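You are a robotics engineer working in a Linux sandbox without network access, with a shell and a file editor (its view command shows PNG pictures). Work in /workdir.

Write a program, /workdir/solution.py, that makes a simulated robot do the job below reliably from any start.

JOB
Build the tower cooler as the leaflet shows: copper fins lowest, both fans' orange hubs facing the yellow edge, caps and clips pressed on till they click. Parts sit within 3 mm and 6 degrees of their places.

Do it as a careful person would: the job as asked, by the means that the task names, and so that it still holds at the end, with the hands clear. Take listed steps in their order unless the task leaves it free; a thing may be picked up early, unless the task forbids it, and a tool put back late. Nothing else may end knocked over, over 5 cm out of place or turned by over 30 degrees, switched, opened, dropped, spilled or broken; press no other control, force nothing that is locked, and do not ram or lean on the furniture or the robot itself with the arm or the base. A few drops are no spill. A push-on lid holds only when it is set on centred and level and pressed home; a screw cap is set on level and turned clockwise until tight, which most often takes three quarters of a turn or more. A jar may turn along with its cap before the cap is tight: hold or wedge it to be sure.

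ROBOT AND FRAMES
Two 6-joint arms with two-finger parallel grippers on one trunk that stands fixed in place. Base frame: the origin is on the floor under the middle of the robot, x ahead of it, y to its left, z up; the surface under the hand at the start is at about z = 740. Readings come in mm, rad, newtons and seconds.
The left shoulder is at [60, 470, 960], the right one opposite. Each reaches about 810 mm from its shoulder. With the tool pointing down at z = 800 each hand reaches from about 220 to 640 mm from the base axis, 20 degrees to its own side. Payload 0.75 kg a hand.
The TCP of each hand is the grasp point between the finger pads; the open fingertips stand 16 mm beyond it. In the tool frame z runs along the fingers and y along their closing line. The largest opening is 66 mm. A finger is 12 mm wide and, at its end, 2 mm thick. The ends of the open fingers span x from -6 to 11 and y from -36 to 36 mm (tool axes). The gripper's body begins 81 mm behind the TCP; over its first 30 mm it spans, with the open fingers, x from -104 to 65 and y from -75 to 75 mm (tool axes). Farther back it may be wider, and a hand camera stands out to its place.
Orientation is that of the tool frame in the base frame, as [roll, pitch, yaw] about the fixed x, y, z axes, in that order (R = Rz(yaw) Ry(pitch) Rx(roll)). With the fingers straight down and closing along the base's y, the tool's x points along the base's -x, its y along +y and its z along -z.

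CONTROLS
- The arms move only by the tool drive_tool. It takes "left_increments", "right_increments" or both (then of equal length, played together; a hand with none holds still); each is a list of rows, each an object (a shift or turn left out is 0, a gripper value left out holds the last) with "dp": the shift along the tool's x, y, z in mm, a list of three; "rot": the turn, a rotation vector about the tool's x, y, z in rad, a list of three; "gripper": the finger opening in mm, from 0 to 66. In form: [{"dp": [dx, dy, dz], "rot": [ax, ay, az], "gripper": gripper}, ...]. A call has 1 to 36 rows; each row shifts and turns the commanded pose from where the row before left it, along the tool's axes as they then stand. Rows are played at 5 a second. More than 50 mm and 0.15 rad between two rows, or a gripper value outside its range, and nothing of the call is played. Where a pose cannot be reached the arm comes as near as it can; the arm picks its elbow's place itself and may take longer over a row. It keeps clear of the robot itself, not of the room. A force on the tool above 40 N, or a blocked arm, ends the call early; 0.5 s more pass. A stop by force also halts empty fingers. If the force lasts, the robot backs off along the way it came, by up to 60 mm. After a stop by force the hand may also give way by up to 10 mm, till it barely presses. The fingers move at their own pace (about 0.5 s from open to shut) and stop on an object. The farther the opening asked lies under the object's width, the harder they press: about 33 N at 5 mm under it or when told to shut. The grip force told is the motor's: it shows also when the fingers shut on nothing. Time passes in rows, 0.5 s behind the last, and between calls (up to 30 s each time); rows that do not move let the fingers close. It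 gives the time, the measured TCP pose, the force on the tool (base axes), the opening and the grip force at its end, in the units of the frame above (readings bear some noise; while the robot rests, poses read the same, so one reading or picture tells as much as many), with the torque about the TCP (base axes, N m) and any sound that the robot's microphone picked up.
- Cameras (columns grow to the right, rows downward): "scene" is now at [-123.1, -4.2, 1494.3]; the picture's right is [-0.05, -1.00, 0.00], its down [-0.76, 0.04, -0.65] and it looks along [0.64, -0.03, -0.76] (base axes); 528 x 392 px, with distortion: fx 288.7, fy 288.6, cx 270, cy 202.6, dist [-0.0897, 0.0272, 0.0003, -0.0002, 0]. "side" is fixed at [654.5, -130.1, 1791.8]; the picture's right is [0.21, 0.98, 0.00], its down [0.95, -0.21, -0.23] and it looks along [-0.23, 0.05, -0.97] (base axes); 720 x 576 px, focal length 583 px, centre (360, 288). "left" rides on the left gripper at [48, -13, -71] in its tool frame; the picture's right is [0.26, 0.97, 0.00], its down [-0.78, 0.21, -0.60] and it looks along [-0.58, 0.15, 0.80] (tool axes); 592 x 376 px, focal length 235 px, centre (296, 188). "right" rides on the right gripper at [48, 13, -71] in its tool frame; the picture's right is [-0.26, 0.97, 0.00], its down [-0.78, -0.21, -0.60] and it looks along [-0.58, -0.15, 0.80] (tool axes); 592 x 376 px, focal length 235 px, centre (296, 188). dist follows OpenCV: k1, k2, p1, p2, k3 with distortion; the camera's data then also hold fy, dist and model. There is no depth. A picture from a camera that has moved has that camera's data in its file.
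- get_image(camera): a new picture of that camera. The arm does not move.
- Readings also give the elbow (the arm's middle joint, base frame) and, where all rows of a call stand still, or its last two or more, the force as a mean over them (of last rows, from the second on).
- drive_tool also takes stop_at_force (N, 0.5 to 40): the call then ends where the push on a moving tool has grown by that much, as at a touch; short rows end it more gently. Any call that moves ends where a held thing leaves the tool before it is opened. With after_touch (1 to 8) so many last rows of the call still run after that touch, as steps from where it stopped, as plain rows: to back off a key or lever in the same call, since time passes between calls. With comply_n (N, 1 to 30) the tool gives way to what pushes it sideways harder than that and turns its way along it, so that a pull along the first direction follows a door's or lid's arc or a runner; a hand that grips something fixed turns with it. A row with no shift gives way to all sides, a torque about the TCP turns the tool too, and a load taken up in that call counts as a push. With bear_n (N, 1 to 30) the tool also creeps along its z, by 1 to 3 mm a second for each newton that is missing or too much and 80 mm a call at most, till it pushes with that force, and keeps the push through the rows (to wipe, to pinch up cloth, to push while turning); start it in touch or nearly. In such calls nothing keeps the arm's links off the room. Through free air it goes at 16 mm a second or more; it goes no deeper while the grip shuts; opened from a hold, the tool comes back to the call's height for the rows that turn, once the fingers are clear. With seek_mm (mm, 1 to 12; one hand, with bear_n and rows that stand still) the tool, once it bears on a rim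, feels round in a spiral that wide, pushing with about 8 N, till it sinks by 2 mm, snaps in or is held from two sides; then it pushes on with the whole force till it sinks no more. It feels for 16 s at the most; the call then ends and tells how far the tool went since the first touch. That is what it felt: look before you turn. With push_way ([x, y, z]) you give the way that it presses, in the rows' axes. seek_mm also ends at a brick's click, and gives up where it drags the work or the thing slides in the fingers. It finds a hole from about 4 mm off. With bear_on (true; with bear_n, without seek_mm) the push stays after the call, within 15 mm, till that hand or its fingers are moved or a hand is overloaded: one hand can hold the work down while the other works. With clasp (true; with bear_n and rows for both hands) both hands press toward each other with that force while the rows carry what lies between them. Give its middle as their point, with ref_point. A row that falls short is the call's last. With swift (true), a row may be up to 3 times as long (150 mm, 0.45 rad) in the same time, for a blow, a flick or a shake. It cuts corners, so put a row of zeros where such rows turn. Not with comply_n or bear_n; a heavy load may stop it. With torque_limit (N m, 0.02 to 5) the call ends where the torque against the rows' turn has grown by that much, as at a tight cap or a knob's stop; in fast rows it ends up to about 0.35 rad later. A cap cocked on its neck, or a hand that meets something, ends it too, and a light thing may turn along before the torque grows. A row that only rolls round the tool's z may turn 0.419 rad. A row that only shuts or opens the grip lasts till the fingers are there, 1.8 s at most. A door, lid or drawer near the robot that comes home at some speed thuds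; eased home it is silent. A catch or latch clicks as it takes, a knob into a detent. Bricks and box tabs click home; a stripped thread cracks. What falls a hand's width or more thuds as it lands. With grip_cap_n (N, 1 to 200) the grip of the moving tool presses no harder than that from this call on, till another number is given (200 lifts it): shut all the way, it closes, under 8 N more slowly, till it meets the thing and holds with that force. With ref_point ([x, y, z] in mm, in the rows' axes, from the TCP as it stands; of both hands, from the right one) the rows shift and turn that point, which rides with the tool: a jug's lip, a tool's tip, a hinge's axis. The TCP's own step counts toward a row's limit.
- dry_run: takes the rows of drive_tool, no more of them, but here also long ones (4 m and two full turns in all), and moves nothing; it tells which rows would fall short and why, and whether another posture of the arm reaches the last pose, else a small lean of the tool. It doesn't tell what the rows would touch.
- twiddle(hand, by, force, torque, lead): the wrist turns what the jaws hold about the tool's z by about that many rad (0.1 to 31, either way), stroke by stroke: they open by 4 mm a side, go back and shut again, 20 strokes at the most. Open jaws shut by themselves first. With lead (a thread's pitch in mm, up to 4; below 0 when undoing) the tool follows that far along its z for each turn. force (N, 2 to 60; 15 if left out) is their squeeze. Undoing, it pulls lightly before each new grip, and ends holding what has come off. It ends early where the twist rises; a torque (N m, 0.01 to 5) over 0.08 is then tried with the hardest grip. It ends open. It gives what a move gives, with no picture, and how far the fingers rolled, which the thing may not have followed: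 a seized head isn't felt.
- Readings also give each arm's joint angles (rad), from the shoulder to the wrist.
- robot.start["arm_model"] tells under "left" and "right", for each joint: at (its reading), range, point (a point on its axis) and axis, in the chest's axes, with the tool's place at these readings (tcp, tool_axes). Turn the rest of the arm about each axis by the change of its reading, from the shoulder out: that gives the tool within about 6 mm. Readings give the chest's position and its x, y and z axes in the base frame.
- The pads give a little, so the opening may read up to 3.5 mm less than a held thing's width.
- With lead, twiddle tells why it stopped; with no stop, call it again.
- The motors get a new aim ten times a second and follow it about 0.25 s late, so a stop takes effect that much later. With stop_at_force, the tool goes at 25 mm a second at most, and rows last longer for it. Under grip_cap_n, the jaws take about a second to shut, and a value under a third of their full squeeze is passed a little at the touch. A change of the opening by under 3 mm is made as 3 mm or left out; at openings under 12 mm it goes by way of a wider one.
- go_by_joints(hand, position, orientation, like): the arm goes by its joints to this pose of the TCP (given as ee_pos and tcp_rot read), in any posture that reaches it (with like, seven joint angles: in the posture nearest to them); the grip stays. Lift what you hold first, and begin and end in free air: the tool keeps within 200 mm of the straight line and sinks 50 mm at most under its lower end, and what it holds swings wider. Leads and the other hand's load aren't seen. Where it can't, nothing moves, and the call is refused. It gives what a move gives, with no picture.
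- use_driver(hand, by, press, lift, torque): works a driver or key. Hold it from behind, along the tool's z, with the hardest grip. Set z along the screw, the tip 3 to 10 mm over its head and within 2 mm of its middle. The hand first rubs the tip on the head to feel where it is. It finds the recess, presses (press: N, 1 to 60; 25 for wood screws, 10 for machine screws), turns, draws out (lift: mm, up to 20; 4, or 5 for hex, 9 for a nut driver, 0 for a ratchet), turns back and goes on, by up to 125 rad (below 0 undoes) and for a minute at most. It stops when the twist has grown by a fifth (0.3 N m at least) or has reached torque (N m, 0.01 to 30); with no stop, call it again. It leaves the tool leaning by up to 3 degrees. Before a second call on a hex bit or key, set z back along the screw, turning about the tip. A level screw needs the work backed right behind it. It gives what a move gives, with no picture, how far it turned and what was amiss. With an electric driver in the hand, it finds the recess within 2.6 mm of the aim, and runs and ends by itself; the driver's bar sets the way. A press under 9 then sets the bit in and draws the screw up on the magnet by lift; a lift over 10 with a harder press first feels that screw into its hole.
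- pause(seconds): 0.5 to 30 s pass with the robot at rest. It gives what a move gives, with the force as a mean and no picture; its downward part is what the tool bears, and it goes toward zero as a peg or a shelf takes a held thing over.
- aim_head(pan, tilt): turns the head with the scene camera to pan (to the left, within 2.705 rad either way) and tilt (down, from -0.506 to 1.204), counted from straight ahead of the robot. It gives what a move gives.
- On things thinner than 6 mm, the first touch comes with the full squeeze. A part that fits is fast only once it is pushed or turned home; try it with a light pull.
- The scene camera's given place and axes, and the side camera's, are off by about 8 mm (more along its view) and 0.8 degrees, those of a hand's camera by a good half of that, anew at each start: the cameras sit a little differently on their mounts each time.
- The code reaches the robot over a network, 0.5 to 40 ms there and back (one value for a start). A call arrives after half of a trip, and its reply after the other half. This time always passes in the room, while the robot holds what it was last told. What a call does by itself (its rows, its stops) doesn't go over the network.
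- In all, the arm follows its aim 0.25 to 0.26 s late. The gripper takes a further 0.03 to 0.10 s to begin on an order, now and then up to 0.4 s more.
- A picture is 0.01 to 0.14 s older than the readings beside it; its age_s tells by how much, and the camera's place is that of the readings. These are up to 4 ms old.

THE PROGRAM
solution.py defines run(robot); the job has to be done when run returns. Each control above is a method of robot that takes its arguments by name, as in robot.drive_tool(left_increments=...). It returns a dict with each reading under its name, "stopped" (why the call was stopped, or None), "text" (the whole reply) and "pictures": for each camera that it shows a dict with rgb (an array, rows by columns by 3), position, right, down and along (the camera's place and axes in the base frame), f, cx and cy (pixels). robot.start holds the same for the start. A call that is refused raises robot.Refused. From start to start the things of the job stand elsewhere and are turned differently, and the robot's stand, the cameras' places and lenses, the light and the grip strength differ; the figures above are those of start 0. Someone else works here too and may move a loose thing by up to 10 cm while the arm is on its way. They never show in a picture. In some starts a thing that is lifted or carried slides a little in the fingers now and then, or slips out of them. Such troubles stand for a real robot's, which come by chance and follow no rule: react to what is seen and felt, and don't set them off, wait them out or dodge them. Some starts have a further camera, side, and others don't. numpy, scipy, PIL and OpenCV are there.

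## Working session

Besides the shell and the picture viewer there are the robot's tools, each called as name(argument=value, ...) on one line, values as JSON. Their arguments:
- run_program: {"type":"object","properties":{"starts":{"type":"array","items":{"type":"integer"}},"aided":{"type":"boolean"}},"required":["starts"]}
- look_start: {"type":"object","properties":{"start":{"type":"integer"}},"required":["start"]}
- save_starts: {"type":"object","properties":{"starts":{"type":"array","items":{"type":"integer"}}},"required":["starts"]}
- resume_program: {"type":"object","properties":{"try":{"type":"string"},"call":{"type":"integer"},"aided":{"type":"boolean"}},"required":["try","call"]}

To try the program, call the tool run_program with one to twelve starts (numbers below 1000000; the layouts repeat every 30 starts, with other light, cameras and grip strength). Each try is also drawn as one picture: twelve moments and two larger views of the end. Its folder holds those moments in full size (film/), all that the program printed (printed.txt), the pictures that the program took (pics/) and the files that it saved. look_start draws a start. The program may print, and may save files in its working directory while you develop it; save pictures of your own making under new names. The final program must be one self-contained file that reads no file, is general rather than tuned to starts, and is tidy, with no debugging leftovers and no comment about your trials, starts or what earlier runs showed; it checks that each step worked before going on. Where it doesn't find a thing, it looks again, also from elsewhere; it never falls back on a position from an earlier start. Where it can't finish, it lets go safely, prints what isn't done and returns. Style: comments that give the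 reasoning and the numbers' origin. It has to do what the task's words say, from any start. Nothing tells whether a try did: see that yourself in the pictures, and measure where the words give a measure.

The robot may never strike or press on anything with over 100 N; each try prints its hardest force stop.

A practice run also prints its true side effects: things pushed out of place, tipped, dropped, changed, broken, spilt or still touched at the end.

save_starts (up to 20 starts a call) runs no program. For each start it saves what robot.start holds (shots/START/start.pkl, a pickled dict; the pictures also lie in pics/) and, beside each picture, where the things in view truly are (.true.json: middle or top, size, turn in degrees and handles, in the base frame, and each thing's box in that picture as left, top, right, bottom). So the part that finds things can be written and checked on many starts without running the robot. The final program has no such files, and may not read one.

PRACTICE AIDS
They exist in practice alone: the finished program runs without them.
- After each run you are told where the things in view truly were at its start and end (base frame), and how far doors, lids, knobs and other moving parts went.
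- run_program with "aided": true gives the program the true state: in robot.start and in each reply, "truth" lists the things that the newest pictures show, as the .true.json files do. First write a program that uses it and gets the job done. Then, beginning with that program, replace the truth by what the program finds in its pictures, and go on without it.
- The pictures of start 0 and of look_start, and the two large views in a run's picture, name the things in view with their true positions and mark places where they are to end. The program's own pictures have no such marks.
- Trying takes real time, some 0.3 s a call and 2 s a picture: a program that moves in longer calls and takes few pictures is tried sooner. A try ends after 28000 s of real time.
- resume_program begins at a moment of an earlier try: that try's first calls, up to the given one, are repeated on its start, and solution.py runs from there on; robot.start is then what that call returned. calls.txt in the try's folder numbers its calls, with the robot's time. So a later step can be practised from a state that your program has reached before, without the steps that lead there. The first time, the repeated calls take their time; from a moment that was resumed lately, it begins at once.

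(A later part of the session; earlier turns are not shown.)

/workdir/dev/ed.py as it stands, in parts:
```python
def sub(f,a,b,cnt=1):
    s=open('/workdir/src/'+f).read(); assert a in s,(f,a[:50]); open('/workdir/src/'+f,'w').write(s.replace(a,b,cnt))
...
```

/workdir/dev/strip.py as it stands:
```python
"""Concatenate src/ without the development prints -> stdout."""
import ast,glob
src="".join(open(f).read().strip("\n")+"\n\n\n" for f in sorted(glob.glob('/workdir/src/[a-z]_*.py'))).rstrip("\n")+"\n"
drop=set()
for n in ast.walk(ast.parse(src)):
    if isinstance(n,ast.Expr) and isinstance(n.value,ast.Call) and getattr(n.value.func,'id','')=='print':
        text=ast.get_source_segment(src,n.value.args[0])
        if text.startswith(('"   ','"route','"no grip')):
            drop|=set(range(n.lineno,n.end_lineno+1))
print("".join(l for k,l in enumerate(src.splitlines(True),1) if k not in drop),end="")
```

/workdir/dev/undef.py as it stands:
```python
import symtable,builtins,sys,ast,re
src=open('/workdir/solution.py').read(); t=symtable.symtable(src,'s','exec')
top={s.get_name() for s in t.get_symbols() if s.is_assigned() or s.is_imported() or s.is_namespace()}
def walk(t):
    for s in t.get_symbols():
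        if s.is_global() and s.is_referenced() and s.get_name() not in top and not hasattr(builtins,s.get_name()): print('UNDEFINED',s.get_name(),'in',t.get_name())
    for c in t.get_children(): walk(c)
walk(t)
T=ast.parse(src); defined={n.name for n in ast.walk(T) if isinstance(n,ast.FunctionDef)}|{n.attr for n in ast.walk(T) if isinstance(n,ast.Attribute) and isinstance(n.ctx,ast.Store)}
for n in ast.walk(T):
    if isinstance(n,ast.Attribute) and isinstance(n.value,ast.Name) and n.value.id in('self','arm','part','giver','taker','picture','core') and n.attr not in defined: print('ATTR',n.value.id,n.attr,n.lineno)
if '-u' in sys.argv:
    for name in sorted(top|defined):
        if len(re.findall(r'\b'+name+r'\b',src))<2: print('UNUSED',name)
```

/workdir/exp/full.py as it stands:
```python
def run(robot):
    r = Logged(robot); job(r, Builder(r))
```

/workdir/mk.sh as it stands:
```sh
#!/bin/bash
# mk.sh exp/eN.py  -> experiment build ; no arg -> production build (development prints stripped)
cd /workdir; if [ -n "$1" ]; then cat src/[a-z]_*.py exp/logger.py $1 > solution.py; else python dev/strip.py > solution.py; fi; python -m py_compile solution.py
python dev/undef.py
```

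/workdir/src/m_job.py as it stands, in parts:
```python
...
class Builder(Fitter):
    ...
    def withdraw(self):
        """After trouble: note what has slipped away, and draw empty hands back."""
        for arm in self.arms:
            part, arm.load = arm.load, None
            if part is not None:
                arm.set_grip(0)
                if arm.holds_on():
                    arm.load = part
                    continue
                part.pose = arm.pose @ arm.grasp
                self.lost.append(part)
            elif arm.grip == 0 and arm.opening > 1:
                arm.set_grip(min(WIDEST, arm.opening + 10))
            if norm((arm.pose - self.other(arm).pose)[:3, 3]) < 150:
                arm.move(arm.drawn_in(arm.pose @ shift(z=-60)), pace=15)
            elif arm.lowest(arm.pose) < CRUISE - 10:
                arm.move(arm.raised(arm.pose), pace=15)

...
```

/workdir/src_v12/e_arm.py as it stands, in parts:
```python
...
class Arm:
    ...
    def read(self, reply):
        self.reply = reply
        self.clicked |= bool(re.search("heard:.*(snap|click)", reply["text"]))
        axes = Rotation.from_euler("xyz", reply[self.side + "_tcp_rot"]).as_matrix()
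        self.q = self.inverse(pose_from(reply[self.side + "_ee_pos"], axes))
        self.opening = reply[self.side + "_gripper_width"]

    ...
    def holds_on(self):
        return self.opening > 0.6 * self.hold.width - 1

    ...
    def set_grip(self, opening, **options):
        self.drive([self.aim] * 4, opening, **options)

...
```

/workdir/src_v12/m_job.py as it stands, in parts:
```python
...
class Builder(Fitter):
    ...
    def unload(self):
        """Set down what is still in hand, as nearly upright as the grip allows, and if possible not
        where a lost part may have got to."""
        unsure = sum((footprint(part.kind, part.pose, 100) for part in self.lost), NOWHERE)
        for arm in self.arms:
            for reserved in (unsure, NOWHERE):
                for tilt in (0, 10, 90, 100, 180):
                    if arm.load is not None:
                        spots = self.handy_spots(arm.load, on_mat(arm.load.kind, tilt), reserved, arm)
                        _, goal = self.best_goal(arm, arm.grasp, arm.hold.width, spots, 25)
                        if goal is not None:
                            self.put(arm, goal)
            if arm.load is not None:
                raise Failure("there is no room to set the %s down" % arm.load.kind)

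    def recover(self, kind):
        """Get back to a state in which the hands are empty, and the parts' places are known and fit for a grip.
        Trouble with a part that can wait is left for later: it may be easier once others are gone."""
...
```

View /workdir/v/a.png

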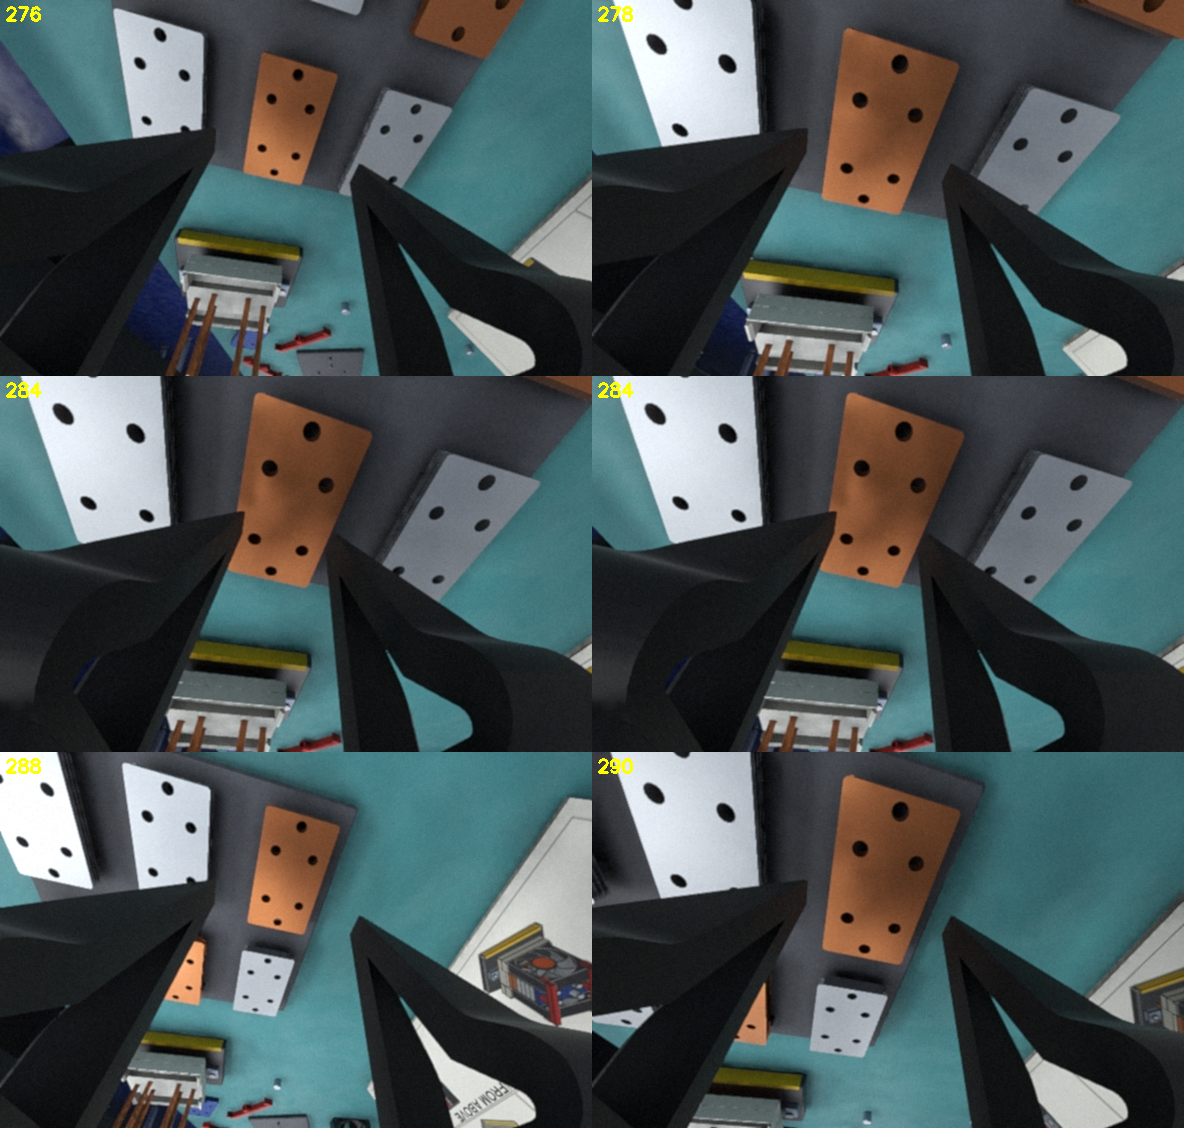

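```bash
cd /workdir && cat src/h_bench.py
```

```text
# Views that cover the bench: (x, y, the way the camera looks).  The second set looks from other
# sides, for what the first one missed.
VIEWS = [{"right": [(300, -110, 0.2), (420, -110, 0.2), (540, -110, 0.2), (670, -110, 0.2), (670, -380, 0.2), (540, -380, 0.2),
                    (420, -380, 0.2), (300, -380, 0.2), (400, -270, 1.7), (450, -80, 1.7), (520, -380, -1.2)],
          "left": [(300, 170, -0.2), (420, 170, -0.2), (540, 170, -0.2), (620, 60, -0.2), (400, 20, -1.8), (430, 250, 1.0)]},
         {"right": [(x, y, yaw) for y, yaw in ((-480, -1.0), (-330, 1.2), (-180, -0.6), (-30, 1.2)) for x in (290, 430, 570, 690)],
          "left": [(x, y, yaw) for y, yaw in ((300, -1.2), (120, 0.6)) for x in (300, 450, 600)]}]
CELL = BENCH[1, 0] - BENCH[0, 0]
GRID = len(set(BENCH[:, 1])), len(set(BENCH[:, 0]))
NOWHERE = np.zeros(GRID, bool)


def cells(points):
    """Row and column of the bench's grid under each point."""
    index = np.clip(np.rint((points[..., 1::-1] - BENCH[0, 1::-1]) / CELL), 0, np.subtract(GRID, 1)).astype(int)
    return index[..., 0], index[..., 1]


def hull(rows, columns):
    """The grid cells between these."""
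    return cv2.fillConvexPoly(np.zeros(GRID, np.uint8), cv2.convexHull(np.c_[columns, rows].astype(np.int32)), 1) > 0


def grown(mask, margin):
    """The grid cells within this distance of these; a negative margin shrinks them."""
    disc = cv2.getStructuringElement(cv2.MORPH_ELLIPSE, (2 * round(abs(margin) / CELL) + 1,) * 2)
    return (cv2.dilate if margin > 0 else cv2.erode)(mask.astype(np.uint8), disc) > 0


def broad(mask):
    """These grid cells, without the specks and spurs among them."""
    return grown(grown(mask, -8), 8)


def depth_in(mask):
    """For each grid cell, the distance to the nearest one that is not among these."""
    return CELL * cv2.distanceTransform(mask.astype(np.uint8), cv2.DIST_L2, 5)


def footprint(kind, pose, margin=0.0):
    """The grid cells under a part."""
    return grown(hull(*cells(corners_of(kind, pose))), margin)


def middle(part):
    return centre_of(part.kind, part.pose)


def believed(stays):
    """The best attested stays of each kind.  Larger parts go first, and what would stand
    inside one of them is some detail of it."""
    chosen = []
    for kind, count in COUNTS.items():
        taken = np.zeros(GRID, bool)
        for part in chosen:
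            if part.kind != "cover" or kind == "fan":
                taken |= footprint(part.kind, part.pose, 20 if kind == "fan" and part.kind in PACKS else 0)
        candidates = [s for s in stays if s.kind == kind and (kind == "clip" or not taken[cells(middle(s))])]
        chosen += sorted(candidates, key=lambda s: -s.evidence)[:count]
    return chosen


class Bench:
    """The parts that are still loose, the tower, and where the mat is bare."""

    def __init__(self, robot):
        self.arms = [Arm(robot, "left"), Arm(robot, "right")]
        self.loose = []
        self.lost = []                  # parts that are not where they were
        self.core = None
        self.sited = False              # whether the core stands where it is to be built on
        self.built = []                 # (kind, pose on the core) of what has been put on
        self.tower = SHAPES["core"]
        self.mat = np.zeros(GRID, bool)
        self.props = NOWHERE            # where other things than parts stand on the mat
        self.leeway = np.ones(GRID)     # the distance to those; negative under them
        self.dead_ends = []             # the places at which something seemed to lie that could not be taken

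    def other(self, arm):
        return self.arms[arm is self.arms[0]]

    def shape_of(self, part):
        return self.tower if part is self.core else SHAPES[part.kind]

    def standing(self, but=None):
        return [part for part in self.loose + [self.core] if part not in (None, but)]

    def add_to_tower(self, kind, seat):
        """The more play a part has on the tower, the less its edges say about where the rods are."""
        self.built.append((kind, seat))
        self.tower = Shape().add(self.tower).add(SHAPES[kind], seat, {"cap": 1.0, "cover": 0.5, "cradle": 0.5}.get(kind, 0.1))

    def take_away(self, part):
        """What lay with bare mat all round it leaves bare mat."""
        self.loose.remove(part)
        under = footprint(part.kind, part.pose, 12 if part.kind == "fan" else 8)
        around = footprint(part.kind, part.pose, 20) & ~under
        for other in self.standing():
            around &= ~footprint(other.kind, other.pose, 8)
        if around.any() and self.mat[around].mean() > 0.85:
            self.mat |= under & ~self.props

    def lose(self, part):
        """Note that a part has to be looked for; returns the trouble to be raised."""
        if part in self.loose:
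            self.take_away(part)
        self.lost.append(part)
        return Trouble("the %s is not where it was" % part.kind)

    def note_mat(self, picture):
        """Where a picture shows bare mat, but not so far off and so aslant that a pixel spans over 5 mm of it."""
        pixels, sights = picture.project(BENCH + TABLE * UP), picture.eye - BENCH - TABLE * UP
        sharp = norm(sights, axis=1) ** 2 < 5 * picture.focal * sights[:, 2]
        bare = cv2.erode(colours(picture)["mat"].astype(np.uint8), np.ones((2, 2), np.uint8))
        self.mat |= (sharp & picture.shows(pixels) & (picture.at(bare, pixels) > 0)).reshape(GRID)
        self.note_props(self.props & ~broad(self.mat))      # specks of mat may be only mirrored in a cap

    def find_props(self):
        """Whatever covers a wide patch of the mat and is no part is a prop: the packs' tray, a plate with pegs, the leaflet."""
        covered = hull(*np.nonzero(broad(self.mat))) & ~self.mat
        for part in self.standing():
            if part.kind in ("core", "cradle", "cover", "fan"):
                covered &= ~footprint(part.kind, part.pose, 4)
        self.note_props(covered & grown(grown(covered, -16), 24))

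    def note_props(self, props):
        self.props = broad(props)
        inside, outside = depth_in(self.props), np.minimum(depth_in(~self.props), 99)
        self.leeway = gaussian_filter(np.where(self.props, CELL / 2 - inside, outside - CELL / 2), 0.7)

    def leeway_of(self, points):
        """How far these points keep from the props.  The flat ones are 8 mm high, and a grip may be 2 mm too high."""
        low = points[points[:, 2] < TABLE + 6]
        return map_coordinates(self.leeway, (low - BENCH[0]).T[1::-1] / CELL, order=1, mode="nearest").min(initial=99)

    @property
    def brink(self):
        """The x beyond which nothing bounces off the bench if it is dropped: 130 mm behind the mat's front edge."""
        return BENCH[0, 0] + CELL * np.argmax(self.mat.mean(0) > 0.3) + 130

    def look(self, arm):
        picture = arm.look()
        self.note_mat(picture)
        return picture

    def view(self, arm, target, distance, yaw=None):
        """A picture of a place, or None if the arm cannot get one."""
        pose = arm.viewpoint(np.asarray(target, float), distance, yaw)
        if pose is not None and arm.load is None:
            self.other(arm).park()
            arm.travel(pose, grip=0)
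            return arm.look()

    def nearest_arm(self, place):
        return min(self.arms, key=lambda arm: (arm.load is not None, norm(place - arm.shoulder)))

    def closer_views(self, part, k):
        """Two views from either side of a part; the larger k, the more from the side."""
        place = middle(part)
        arm = self.nearest_arm(place)
        if part.kind == "fan" and k and not part.awkward:       # its faces show best at the wide picture's ends
            outward = np.arctan2(*(place - arm.shoulder)[1::-1])
            return [(arm, place + side * (60 + 30 * k) * part.pose[:3, 1], 250, outward + wrap(heading(part.pose) - outward, np.pi)) for side in (-1, 1)]
        yaws = np.array([-1, 1]) * (0.4 + 0.5 * k)
        if part.kind == "cradle" or part.awkward:       # these fill the picture's clear band from top to bottom
            return [(arm, place + np.sign(yaw) * carry(turn(z=yaw), (0, 60, 0)), 270, yaw) for yaw in yaws]
        return [(arm, place + np.sign(yaw) * 50 * part.pose[:3, level_axis(part.pose)], 260, yaw) for yaw in yaws]

    def wide_views(self, views):
        return [(arm, (x, y, TABLE), 370, yaw) for arm in self.arms[::-1] for x, y, yaw in views[arm.side]]

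    # ---- finding everything
    def survey(self):
        """Look over the whole bench, and again closely at whatever stays doubtful."""
        pictures, sightings = [], []

        def take(views):
            for picture in filter(None, (self.view(*view) for view in views)):
                pictures.append(copy.copy(picture))     # without the large maps that are made next
                sightings.extend(Sighting(picture, kind, fit) for kind, fit in parts_in(picture))
            return believed(reconciled(self.arms, sightings))

        for views in VIEWS:
            parts = take(self.wide_views(views))
            for k in range(3):
                closer = [view for part in parts if part.doubtful for view in self.closer_views(part, k)]
                parts = take(closer) if closer else parts
            if len(parts) == sum(COUNTS.values()) and not any(part.doubtful for part in parts):
                break
        while pictures:
            picture = pictures.pop()
            picture.camera = picture.arm.pose_at(picture.q) @ picture.arm.mount
            self.note_mat(picture)
        for part in parts:
            print("   survey", part.kind, part.pose[:3, 3], round(lean(part.pose) / DEG), round(part.evidence, 2), round(part.hub, 2))
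            part.settle()
            if part.kind == "cap" and any(p.kind == "cover" and footprint(p.kind, p.pose)[cells(middle(part))] for p in parts):
                part.pose = level(part.pose, TABLE + PLATE)
        # What has not been seen is searched for one by one, beginning in the middle of the bench.
        self.lost = [Stay(kind, shift(450, -100, TABLE)) for kind in COUNTS for _ in range(COUNTS[kind] - sum(p.kind == kind for p in parts))]
        self.core = next(part for part in parts + self.lost if part.kind == "core")
        self.loose = [part for part in parts if part is not self.core]
        self.find_props()

    # ---- finding one part again
    def screens_for(self, part):
        """(shape, pose) of what may hide some of a part."""
        return [(self.shape_of(p), p.pose) for p in self.standing(part) if norm(p.pose[:3, 3] - part.pose[:3, 3]) < 160]

    def unaccounted(self, part, pose):
        """Whether what was seen at this pose can be this part: it is not one that is known, or some detail of one."""
        place, (apart, clear) = centre_of(part.kind, pose), (8, 3) if part.kind == "cap" else (14, 0)
        if sum(norm(place - other) < 12 for other in self.dead_ends) > 1:
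            return False
        return corners_of(part.kind, pose)[:, 2].min() > TABLE - 20 and all(
            norm(middle(p) - place) > apart if p.kind == part.kind else self.shape_of(p).depth(carry(inv(p.pose), place[None]))[0] < -clear
            for p in self.standing(part))

    def borne(self, stay):
        """Whether the bench, a prop or a part is under what was seen.  If not, it may be a drawing in the leaflet."""
        corners = corners_of(stay.kind, stay.pose)
        return corners[:, 2].min() < TABLE + 20 or any(
            self.shape_of(p).depth(carry(inv(p.pose), corners)).max() > -15 for p in self.standing())

    def strays(self, picture, part):
        """Sightings of this part's kind, however it lies, that no known part accounts for."""
        kind, others = part.kind, self.standing(part)
        tower = [(self.tower, self.core.pose)] * (part is not self.core)

        def unknown(fit):
            return self.unaccounted(part, fit.pose)

        if kind == "cap":       # a sighting does not tell its height, so the known caps are blanked out
            for pose in [p.pose for p in others if p.kind == kind] + [self.core.pose @ seat for k, seat in self.built if k == kind]:
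                picture.blind |= picture.outline(SHAPES[kind], pose, 2)
            fits = sorted(caps_in(picture, tower), key=lambda fit: norm((fit.pose - part.pose)[:2, 3]))
            return [Sighting(picture, kind, fit) for fit in fits]
        fits = list(filter(unknown, sighted(picture, kind, lies_of(kind)[0])))
        if not any(fit.share > 0.85 for fit in fits):
            # It may lie on the tower; or against or under something, and have no outline on that side.
            on_tower, blanked = BENCH[norm((BENCH - self.core.pose[:3, 3])[:, :2], axis=1) < 75], copy.copy(picture)
            blanked.blind = np.bitwise_or.reduce([picture.blind] + [picture.outline(self.shape_of(p), p.pose, 2) for p in others])
            for view, rise, places in ((picture, 0, BENCH), (picture, 40, on_tower), (picture, 100, on_tower), (blanked, 0, BENCH)):
                for lie in lies_of(kind):
                    fits += filter(unknown, sighted(view, kind, lie._replace(rest=shift(z=rise) @ lie.rest), True, places))
        return [Sighting(picture, kind, fit, tower) for fit in distinct(fits, lambda pose: centre_of(kind, pose))]

    def sight_again(self, picture, part, stay):
        """The sightings of a lost part near where it was last seen: from some sides a clip or a
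        cradle looks much the same whichever way up it is."""
        if part.kind == "cap":
            misses = [(norm(picture.project(s.pose[:3, 3]) - picture.project(stay.pose[:3, 3])), s) for s in self.strays(picture, part)]
            return [s for miss, s in sorted(misses, key=lambda item: item[0])[:1] if miss < 25]

        def fit_from(pose, spread):
            starts = [turned(pose, a * DEG, centre) for a in (-6, 0, 6)]
            fit = picture.find(SHAPES[part.kind], starts, 20, spread, screens, 5)
            return picture.fit(SHAPES[part.kind], fit.pose, spread, screens=screens)

        def fit_turned(x, y):
            fit = fit_from(stay.pose @ shift(*centre) @ turn(x * DEG, y * DEG) @ shift(*-centre), (15, 15, 15, 0.15, 0.15, 0.15))
            square = grounded(part.kind, fit.pose)
            if square is not None:      # that is how most things come to rest, so it is believed if it fits about as well
                other = fit_from(square, prior_in(inv(square)[:3, :3], (15, 15, 2, 0.008, 0.008, 0.15)))
                fit = other if other.share > fit.share - 0.04 else fit
            return fit if convincing(picture, part.kind, fit) and fit.seen > 50 else None

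        screens, centre, fits = self.screens_for(stay) if part is not self.core else (), centre_of(part.kind, np.eye(4)), []
        for roll in {"clip": (0, 90, 180, 270), "cradle": (0, 180)}.get(part.kind, (0,)):
            fits += filter(None, [fit_turned(0, roll)])
            if part.kind not in ("core", "clip") and not any(fit.share > 0.85 and fit.seen > 150 for fit in fits):
                # What leans on something may have been taken for upright, or the other way round.
                leaning = filter(None, (fit_turned(x, roll + y) for x, y in ((30, 0), (-30, 0), (0, 30), (0, -30))))
                fits += sorted(leaning, key=lambda fit: fit.merit)[-1:]
        return [Sighting(picture, part.kind, fit, screens) for fit in fits]

    def examine(self, part, views):
        """Whether further views bear out these (lists of sightings) of a lost part; if so it gets its new pose."""
        stay = consensus(views)
        for k in range(3):
            for picture in filter(None, (self.view(*view) for view in self.closer_views(stay, k))):
                views.append(self.sight_again(picture, part, stay))
                stay = consensus(views)
            print("   examine", part.kind, middle(stay), round(lean(stay.pose) / DEG), [[(round(s.share, 2), s in stay.sightings) for s in v] for v in views], round(stay.hub, 2))
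            if len(stay.sightings) <= k + 1:
                return False
            if not stay.doubtful:
                break
        if stay.doubtful or stay.sunken or not self.borne(stay) or not self.unaccounted(part, stay.pose):
            return False
        stay.settle()
        if part.kind == "cap" and norm(middle(stay) - middle(part)) < 12:       # these views do not tell how it lies
            stay.pose = shift(*middle(stay) - middle(part)) @ part.pose
        part.pose, part.flat, part.rest = stay.pose, stay.flat, stay.rest
        return True

    def look_for(self, part, views, tried):
        """Whether one of these views shows a lost part.  No place is tried more than twice."""
        for picture in filter(None, (self.view(*view) for view in views)):
            self.note_mat(picture)
            if part is self.core and self.built:        # its colours are covered up by now
                if self.measure(picture, part, 110, range(-40, 41, 10), least=0.6):
                    return True
                continue
            for sighting in self.strays(picture, part):
                if sum(norm(centre_of(part.kind, sighting.pose) - place) < 25 for place in tried) < 2:
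                    tried.append(centre_of(part.kind, sighting.pose))
                    if self.examine(part, [[sighting] + self.sight_again(picture, part, Stay(part.kind, sighting.pose))]):
                        return True
        return False

    def look_round(self, part, place):
        """Whether slanting views from all round a place, taken together, show a lost part.
        One picture alone seldom tells how something leans."""
        views = [(self.nearest_arm(place), place + side * carry(turn(z=yaw), (0, 130, 0)), 320, yaw) for yaw in (0.8, 0, -0.8) for side in (-1, 1)]
        pictures = list(filter(None, (self.view(*view) for view in views)))
        poses = carved(pictures, part.kind, place, [(self.shape_of(p), p.pose) for p in self.standing()]) if pictures else ()
        options = [[self.sight_again(picture, part, Stay(part.kind, pose)) for picture in pictures] for pose in poses]
        options = [(consensus(views), views) for views in options if any(views)]
        options.sort(key=lambda option: -sum(s.merit for s in option[0].sightings))
        print("   round", [(middle(stay).round(), round(lean(stay.pose) / DEG), len(stay.sightings), round(stay.evidence, 2)) for stay, _ in options])
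        return any(self.examine(part, views) for stay, views in options[:3] if len(stay.sightings) > 1 and self.unaccounted(part, stay.pose))

    def find_again(self, part, everywhere=True):
        """Look for a lost part, first around its last place; whether it was found."""
        last, tried = part.pose[:3, 3] * (1, 1, 0) + TABLE * UP, []
        found = (self.look_for(part, [(self.nearest_arm(last), last, 340, yaw) for yaw in (None, 1.0, -1.0)], tried)
                 or everywhere and (part.kind not in ("core", "cap") and self.look_round(part, last)
                                    or self.look_for(part, [view for views in VIEWS for view in self.wide_views(views)], tried)))
        self.loose += [part] * (found and part is not self.core)
        return found

    # ---- finding one part exactly
    def has_ground(self, cap, pose):
        """Whether a cap could rest at this pose: on the bench, well onto a prop, on a part, or on something beside the mat."""
        place = centre_of("cap", pose)
        grounds = [self.leeway < -3, *(footprint(p.kind, p.pose) for p in self.standing(cap)), ~grown(self.mat, 12)]
        return place[2] < TABLE + 10 or any(ground[cells(place)] for ground in grounds)

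    def measure(self, picture, part, reach, turns=(0,), screens=(), least=0.5):
        """Update a part's pose from a picture, if at least this share of its edges is found."""
        screens = list(screens) + self.screens_for(part)
        if part.kind == "cap":
            fits = cap_near(picture, part.pose, reach)
            fit = max(fits, key=lambda fit: fit.share + 0.04 * (fit is fits[0]) + 0.2 * self.has_ground(part, fit.pose))
        else:
            start, spread = part.resting(), (10, 10, 1.5, 0.004, 0.004, 0.1) if part.flat else (10, 10, 2.5, 0.025, 0.025, 0.1)
            fit = picture.find(self.shape_of(part), [turned(start, a * DEG) for a in turns], reach, prior_in(inv(start)[:3, :3], spread), screens)
        print("   measure", part.kind, round(fit.share, 2), round(fit.seen), offset(part.pose, fit.pose) * (1, 1, 1, 57, 57, 57),
              "" if part.kind == "cap" else painted(picture, PAINT[part.kind], fit.pose)[:, 0])
        if fit.share > least:
            part.pose = fit.pose
        return fit.share > least
```

```bash
cd /workdir && cat src/k_site.py
```

```text
# ======================================================================================
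# The building site.  The core weighs more than a hand can lift and often stands beyond an
# upright hand's reach, so it is slid.  That takes about 22 N, which these soft arms can give
# only about toward or away from their shoulders: the way is a zigzag of such legs.
# ======================================================================================
CORE_WEIGHT, FRICTION = 30.0, 0.85      # N, and on the mat; both from pulls with and without a lift
RELAY = 25          # the cost of setting a part down on the way, in degrees of pitch
LEGS = {0: 12, 250: 45, -250: 45}       # and that of a leg, by how far its line passes the shoulder; 250 mm bend the arm by 40 mm
PULL = 50.0         # the core creeps through the pads, so it is gripped afresh after this far


def site_cost(arms, place, yaw):
    """What building at this place costs in pitched grips and in passing parts between the hands."""
    def pitches(arm):
        way = place[:2] - arm.shoulder[:2]
        along, across = np.abs(turn(z=-yaw)[:2, :2] @ unit(way)) + 1e-3
        excess = norm(way) - (REACH - 28)
        needed = np.maximum([excess / along, (excess + 35 * across) / along, excess + 21, (excess + 34 * along) / across], 0) / 3.4
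        return np.where(needed > max(GENTLE) - 4, 150, needed * (1, 1, 2, 2))      # plates, fans, caps, clips

    left, right = map(pitches, arms)
    # The packs lie on the left and the rest on the right, but a clip changes hands to be turned upright.
    return (6 * min(left[0], right[0] + RELAY) + np.minimum(right, left + RELAY)[:3] @ (2, 2, 4)
            + 2 * min(left[3], right[3] + RELAY))


def easiest_lift(way, T):
    """Whatever part of a pull runs along the pads hangs on their friction, and so does a lift; but
    a lift lessens the pull.  Returns the best lift and the friction that is needed then."""
    drag = FRICTION ** 2 * (1 - (way @ T[:3, 1]) ** 2)
    return max(8.0, CORE_WEIGHT * drag / (1 + drag)), CORE_WEIGHT * np.sqrt(drag / (1 + drag))


class Hauler(Handler):
    def route(self, barred=()):
        """The best legs (arm, place, direction) for the core.  The first is not like one of the barred (arm, direction)."""
        core, movable = self.core, [p for p in self.loose if p.kind not in PACKS]
        outline = carry(turn(z=heading(core.pose)), ground_points("core", np.eye(4)))
        room = self.room(but=movable + [core])
        marks = sum(footprint(p.kind, p.pose, 24 if p.kind == "fan" else 16) * (1 << k) for k, p in enumerate(movable)) + np.zeros(GRID, int)
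        least, brink = min(9, room[cells(core.pose[:3, 3] + outline)].min()), self.brink

        @functools.lru_cache(None)
        def node(x, y):
            under = cells(np.array([x, y, 0]) + outline)
            cost = site_cost(self.arms, np.array([x, y]), heading(core.pose)) + max(brink - x, 0)
            return room[under].min() >= least, np.bitwise_or.reduce(marks[under]), cost

        def key(place):
            return tuple((np.rint(place[:2] / 6) * 6).tolist())

        start = core.pose[:3, 3]
        farthest = max(750, norm((start - self.nearest_arm(start).shoulder)[:2]) + 1)      # where a steep grip still reaches
        front, cheapest, best = [(0, start, 0, [])], {}, (node(*key(start))[2] - 10, [])
        while front:
            following = []
            for (spent, place, touched, legs), arm, lever in itertools.product(front, self.arms, LEGS):
                out = (place - arm.shoulder) * (1, 1, 0)
                if not 2 * abs(lever) < norm(out) < farthest:
                    continue
                line, spent = carry(turn(z=np.arcsin(lever / norm(out))), unit(out)), spent + LEGS[lever] + 2 * max(norm(out) - 720, 0)
                for way, length in ((-line, 260), (line, min(90, 690 - norm(out)))):
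                    if not legs and any(arm is other and way @ other_way > 0.95 for other, other_way in barred):
                        continue
                    swept = touched
                    for distance in np.arange(10, length, 10):
                        there = place + way * distance
                        free, mark, cost = node(*key(there))
                        swept |= int(mark)
                        if not free:
                            break
                        total = spent + distance / (10 if lever else 20) + RELAY * (swept.bit_count() - touched.bit_count())
                        if total < cheapest.get(key(there), np.inf) and total < best[0]:
                            cheapest[key(there)] = total
                            following.append((total, there, swept, legs + [(arm, there, way)]))
                            best = min(best, (total + cost, following[-1][3]), key=lambda item: item[0])
            front = [item for item in following if item[0] == cheapest[key(item[1])]]
        print("route %.0f -> %.0f" % (node(*key(start))[2], best[0]), [(a.side[0], p[:2].round()) for a, p, _ in best[1]])
        return best[1]

    def swept(self, legs):
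        """The grid cells that the core passes on these legs."""
        swept, places = NOWHERE, [self.core.pose[:3, 3]] + [leg[1] for leg in legs]
        for a, b in zip(places, places[1:]):
            for place in np.linspace(a, b, int(norm(b - a) / 10) + 2):
                swept = swept | footprint("core", shift(*place - places[0]) @ self.core.pose, 12)
        return swept

    def haul(self, arm, grip, place, way):
        """Slide the core in this direction toward a place."""
        core = self.core
        self.reach_for(arm, core, grip, above=ROD_TOP - 15)
        self.mat |= footprint("core", core.pose, 12) & ~self.props
        T, lead = arm.pose, arm.aim - arm.q
        distance = min((place - core.pose[:3, 3]) @ way, PULL)
        lift = easiest_lift(way, T)[0]
        force = 0.85 * FRICTION * (CORE_WEIGHT - lift) * way + lift * UP
        with contextlib.suppress(Trouble):      # if it slips, it has got some of the way, and the next look tells how far
            arm.drive([arm.q + lead + arm.strain(arm.q, lift * UP)] * 2)
            asked = 0.0
            for _ in range(3):
                gone = (arm.pose - T)[:3, 3] @ way
                if abs(distance - gone) < 3 or abs(asked - gone) > 35 or abs(arm.opening - grip.hold.width) > 4:
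                    break
                marks = np.linspace(asked, asked + distance - gone, 9)[1:]
                arm.drive([q + lead + arm.strain(q, force) for q in (arm.joints_for(shift(*way * mark) @ T) for mark in marks)])
                asked = marks[-1]
        with contextlib.suppress(Trouble):
            arm.drive([arm.q + lead] * 2)       # slacken first, or the hand would spring off
        slid = (arm.pose - T)[:3, 3] * (1, 1, 0)
        print("   hauled", round(distance), slid.round(), "lift %.0f" % lift, "width", arm.opening)
        arm.set_grip(min(grip.opening, arm.opening + grip.hold.spare))
        arm.move(arm.drawn_in(shift(z=ROD_TOP) @ arm.pose), pace=15)
        # If it slipped in the fingers, it has come only part of the way.
        core.pose, picture = shift(*slid) @ core.pose, self.look(arm)
        if not self.measure(picture, core, 15, (-12, -6, 0, 6, 12), least=0.65):
            core.pose = shift(*-slid / 2) @ core.pose
            if not self.measure(picture, core, 15 + norm(slid) / 2, range(-30, 31, 6), least=0.6):
                raise self.lose(core)

    def site_core(self):
        """Clear the way and slide the core, leg by leg, until no further leg would pay."""
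        legs, barred = [], []
        for _ in range(50):
            legs = legs or self.route(barred)
            if not legs:
                break
            (arm, place, way), swept = legs[0], self.swept(legs)
            blockers = [p for p in self.loose if p.kind not in PACKS and (footprint(p.kind, p.pose) & swept).any()]
            slide = place - self.core.pose[:3, 3]
            slide, room, options = slide * min(1, PULL / norm(slide)), self.room([self.core]), []
            for cost, grip, near in self.picks(arm, self.core, limit=40):
                T, point = self.core.pose @ grip.tool, carry(self.core.pose, grip.hold.frame[:3, 3])
                passed = [self.in_the_way(shift(*slide * share) @ T, grip.opening, self.core, 6) for share in (0.5, 1)]
                # A pull that misses the middle of the core turns it, and a corner may swing into something.
                after = pushed("core", self.core.pose, point, slide)
                cost += 150 * abs(offset(self.core.pose, after)[5]) + 50 * (room[cells(corners_of("core", after))].min() < 2)
                if can_work(arm, shift(*slide) @ T, 25) and None not in passed:
                    near = set(near).union(*passed) - set(blockers)
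                    options.append((cost + 0.06 * easiest_lift(unit(slide), T)[1] ** 2 + 80 * len(near), grip, list(near)))
            if not options:
                print("no grip on the core")
                legs, barred = [], barred + [(arm, way)]
                continue
            _, grip, near = min(options, key=lambda option: option[0])
            if blockers + near:
                self.set_aside((blockers + near)[0], swept)
            else:
                self.haul(arm, grip, place, way)
                legs, barred = legs[1:] if norm((self.core.pose[:3, 3] - place)[:2]) < 12 else [], []
        self.sited = True
```

```bash
cd /workdir && cat > /tmp/e.py <<'E'
exec(open('/workdir/dev/ed.py').read())
sub('m_job.py','''            part, arm.load = arm.load, None
            if part is not None:
                arm.set_grip(0)
                if arm.holds_on():
                    arm.load = part
                    continue
                part.pose = arm.pose @ arm.grasp
                self.lost.append(part)
''','''            if arm.load is not None:
                for _ in range(2):      # the robot ends the first call at once if it only then finds the part gone
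                    with contextlib.suppress(Trouble):
                        arm.set_grip(0)
                if arm.holds_on():
                    continue
                part, arm.load = arm.load, None
                part.pose = arm.pose @ arm.grasp
                self.lost.append(part)
''')
E
python /tmp/e.py; awk '$1>=455 && $1<=590' runs/065_start82/debug.txt | cut -c1-170 | head -70
```

```text
 457    hover h 4.5 miss [-0.21 -0.28  7.07]
 458    sinks to 25.2: 28.6 [ 0.15  0.    0.02 -0.04  0.05] False
 459    sinks to -3.0: 1.2 [0.02 0.04 0.01 0.08 0.11] False
 462    measure core 0.78 279 [ 0.13 -0.1  -0.52 -0.06 -0.11 -0.48] [0.17 0.14 0.58]
 462    over_seat aluminium 0.76 111 0 [-0.14  0.18  0.96 -0.21  0.21  0.39]
 462    near [-0.14  0.18  0.96 -0.21  0.21  0.39]
 462   STEP 6 aluminium
 464    measure aluminium 0.96 209 [ 0.87 -1.89  1.41  0.1   0.11  0.06] [1. 1.]
 466    measure aluminium 0.97 206 [ 0.67  0.12 -0.85  0.03  0.02  0.02] [1.   0.92]
 470    pick aluminium left pitch 15 skew 0 miss [ 0.06 -0.58  0.61] width 42.8 44.1 28.0
 472    load aluminium 0.93 188 [ 0.15 -0.04 -0.15  0.01  0.24  0.02]
 474    load aluminium 0.84 189 [-0.05  0.04 -0.02  0.21 -0.    0.02]
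 474    measure core 0.69 248 [ 1.56 -0.13  1.08  0.15 -0.28 -0.02] [0.17 0.07 0.58]
 481    hover h 2 miss [0.6  0.89 1.28]
 482    sinks to 16.8: 23.8 [-6.1   0.04  0.08 -0.27 -0.21] False
 485    load aluminium 0.87 187 [ 0.07 -0.02  0.01 -0.12 -0.73 -0.02]
 485    measure core 0.78 104 [-0.91  0.43 -1.28 -0.07  0.19  0.32] [0.33 0.14 0.25]
 490    hover h 4.5 miss [-0.34 -0.29  5.43]
 491    sinks to 16.8: 26.0 [-10.67   0.14  -0.1   -1.04  -0.11] False
 494    load aluminium 0.85 187 [ 0.14 -0.01  0.06 -0.04 -1.43  0.02]
 494    measure core 0.62 163 [-0.98 -0.72  0.78 -0.11  0.44  0.3 ] [0.58 0.43 0.58]
 501    hover h 2 miss [-0.44  0.67  0.43]
 502    sinks to 16.8: 25.2 [-10.61   0.38  -0.05  -1.02  -0.18] False
 505    load aluminium 0.84 187 [ 0.09  0.01  0.05  0.11 -0.9  -0.01]
 505    measure core 0.7 259 [ 1.79  0.75  0.49  0.18 -0.55 -0.45] [0.   0.14 0.58]
 510    hover h 4.5 miss [0.09 0.34 4.66]
 511    sinks to 16.8: 23.4 [-8.49  0.66 -0.13  0.04  0.01] False
 514    load aluminium 0.88 187 [ 0.12 -0.01  0.01 -0.14 -0.54 -0.01]
 514    measure core 0.72 126 [-0.13 -0.01 -0.57 -0.08  0.08 -0.29] [0.08 0.07 0.42]
 518    hover h 6 miss [ 0.12 -0.02  5.78]
 519    sinks to 16.8: 25.4 [-9.84  1.12 -0.2  -0.71 -0.03] False
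 522    load aluminium 0.87 189 [ 0.1  -0.02  0.04 -0.07 -1.09  0.01]
 522    measure core 0.73 163 [-1.03 -0.37  0.22 -0.14  0.19  0.35] [0.58 0.43 0.58]
 527    hover h 4.5 miss [-0.02 -0.29  5.16]
 528    sinks to 16.8: 23.7 [-8.39  0.96 -0.1  -0.51 -0.13] False
 531    load aluminium 0.86 189 [ 0.07  0.02  0.03  0.12 -0.56  0.02]
 531    measure core 0.72 255 [ 1.46  0.45  0.3   0.25 -0.26  0.04] [0.33 0.14 0.42]
 538    hover h 2 miss [-0.01 -0.07  1.4 ]
 539    sinks to 16.8: 24.8 [-11.36   0.03   0.08  -0.59  -0.12] False
 540 Once more, as the aluminium does not go onto the rods.
 543    load aluminium 0.94 189 [ 0.38 -0.02  0.1  -0.13 -1.13 -0.04]
 545    put miss [-1.02 -1.73  0.83]
 549    measure aluminium 0.95 206 [-0.26  0.05  1.34  0.02  0.18 -0.49] [1.   0.92]
 551    measure aluminium 0.95 208 [ 0.09  0.58  0.35 -0.02 -0.17 -0.11] [1. 1.]
 553    measure aluminium 0.95 207 [ 0.47 -0.03 -0.59  0.03  0.05  0.02] [0.96 0.94]
 557    pick aluminium left pitch 0 skew 0 miss [ 0.58  0.2  -0.5 ] width 42.8 44.1 27.9
 559    load aluminium 0.9 189 [ 0.21 -0.04  0.92 -0.03 -0.09  0.  ]
 561    load aluminium 0.81 189 [ 0.07  0.   -0.12  0.21  0.02 -0.05]
 561    measure core 0.79 117 [-1.87  0.12  0.12 -0.06  0.21  0.29] [0.08 0.21 0.58]
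 567    hover h 3 miss [-0.2  -0.43  3.34]
 568    sinks to 16.8: 17.7 [-0.29  0.05 -0.06 -0.22  0.08] False
 569    sinks to -3.0: -0.3 [-0.07  0.23 -0.06 -0.16  0.16] False
 572    measure core 0.75 260 [ 0.38 -0.53 -1.11 -0.11 -0.07 -0.47] [0.17 0.14 0.58]
 572    over_seat aluminium 0.75 138 0 [ 0.73 -0.27  2.1   0.4   0.54  0.04]
 572    near [ 0.73 -0.27  2.1   0.4   0.54  0.04]
 572   STEP 7 cover
 575    measure cover 0.96 204 [-0.69  0.4  -0.29 -0.09  0.06 -0.03] [1. 1.]
 577    measure cover 0.92 203 [ 0.16 -0.48  0.1   0.01  0.   -0.02] [1.   0.94]
 581    pick cover right pitch 0 skew 0 miss [-0.13  0.36 -0.17] width 42.8 44.1 28.0
 583    load cover 0.83 185 [-0.62 -0.07  0.29  0.06 -0.21 -0.08]
 585    load cover 0.81 185 [ 0.15 -0.   -0.03  0.36  0.21 -0.09]
 585    measure core 0.84 135 [ 0.59 -1.38  2.65 -0.3   0.18  0.15] [0.08 0.29 0.25]
 590    hover h 4.5 miss [-0.18  0.33  5.12]
```

```bash
cd /workdir && awk '$1>=715 && $1<=760' runs/065_start87/debug.txt | cut -c1-170 | head -30; python dev/end.py 65 2>&1 | cut -c1-200 | head -40
```

```text
 715    push 9 [ 1.39 -1.27 -1.83] [4.0, -6.4, 14.6] 8.8 False
 716    push 12 [ 1.41 -1.17 -1.81] [2.5, -2.6, 13.8] 8.8 False
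 717    heard: snap
 717    push 14 [ 1.52 -1.47 -2.5 ] [4.4, -7.0, 17.2] 8.8 True
 719   STEP 15 clip
 722    measure clip 0.66 180 [-4.22  1.32  4.01  0.5  -3.09  0.92] [0.8  0.83]
 724    measure clip 0.54 149 [ 2.53 -0.27  1.5   1.22  0.84 -1.84] [0.75 0.67]
 728 Once more, as the fingers met something beside the clip.
 731    measure clip 0.77 277 [ 0.6  -2.3  -2.28 -0.69 -0.1   0.78] [1. 1.]
 733    measure clip 0.73 273 [-0.2  -2.76 -0.35  0.2   0.82  1.63] [1.   0.94]
 737 Once more, as the fingers met something beside the clip.
 744    examine clip [ 432.19 -275.98  754.86] 88 [[(0.89, True), (0.89, False), (0.82, False), (0.72, False), (0.91, False)], [(0.93, True), (0.83, False), (0.66, False)
 746    measure clip 0.89 201 [ 1.18  0.08 -0.25 -0.28  1.53  0.79] [0.95 0.89]
 748    measure clip 0.79 170 [-0.84 -0.04 -0.03  0.44 -1.16  0.97] [0.9  0.78]
 752    pick clip right pitch 0 skew 0 miss [0.61 0.09 0.47] width 8.8 9.3 30.2
 754    load clip 0.81 94 [ 1.27 -0.13 -0.7  -0.59 -0.56 -0.1 ]
 754    meeting right [430.   0. 950.] 59.99999999999999 45.0
 756    load clip 0.7 97 [-1.09  0.11  0.6   0.3   0.11  0.1 ]
 758    sees 0.85 225 [-0.77 -0.77 -2.1  -0.2   0.22  1.55]
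 760    sees 0.85 195 [ 0.43  0.66  0.98 -0.06 -0.57 -0.  ]
065_start79 576 calls 0 troubles []
065_start80 326 calls 3 troubles [('copper fin pack', np.float64(192.4), 86.0, 0), ('aluminium fin pack', np.float64(307.4), 88.0, 0), ('aluminium fin pack', np.float64(213.6), 88.0, 0), ('aluminium f
065_start81 665 calls 0 troubles []
065_start82 989 calls 1 troubles []
065_start83 981 calls 1 troubles []
065_start84 715 calls 0 troubles []
065_start85 887 calls 2 troubles []
065_start86 801 calls 2 troubles []
065_start87 811 calls 4 troubles []
065_start88 880 calls 2 troubles []
065_start89 677 calls 0 troubles []
065_start90 630 calls 0 troubles []
```

```bash
cd /workdir && ./mk.sh exp/full.py
```

```text
(no output)
```

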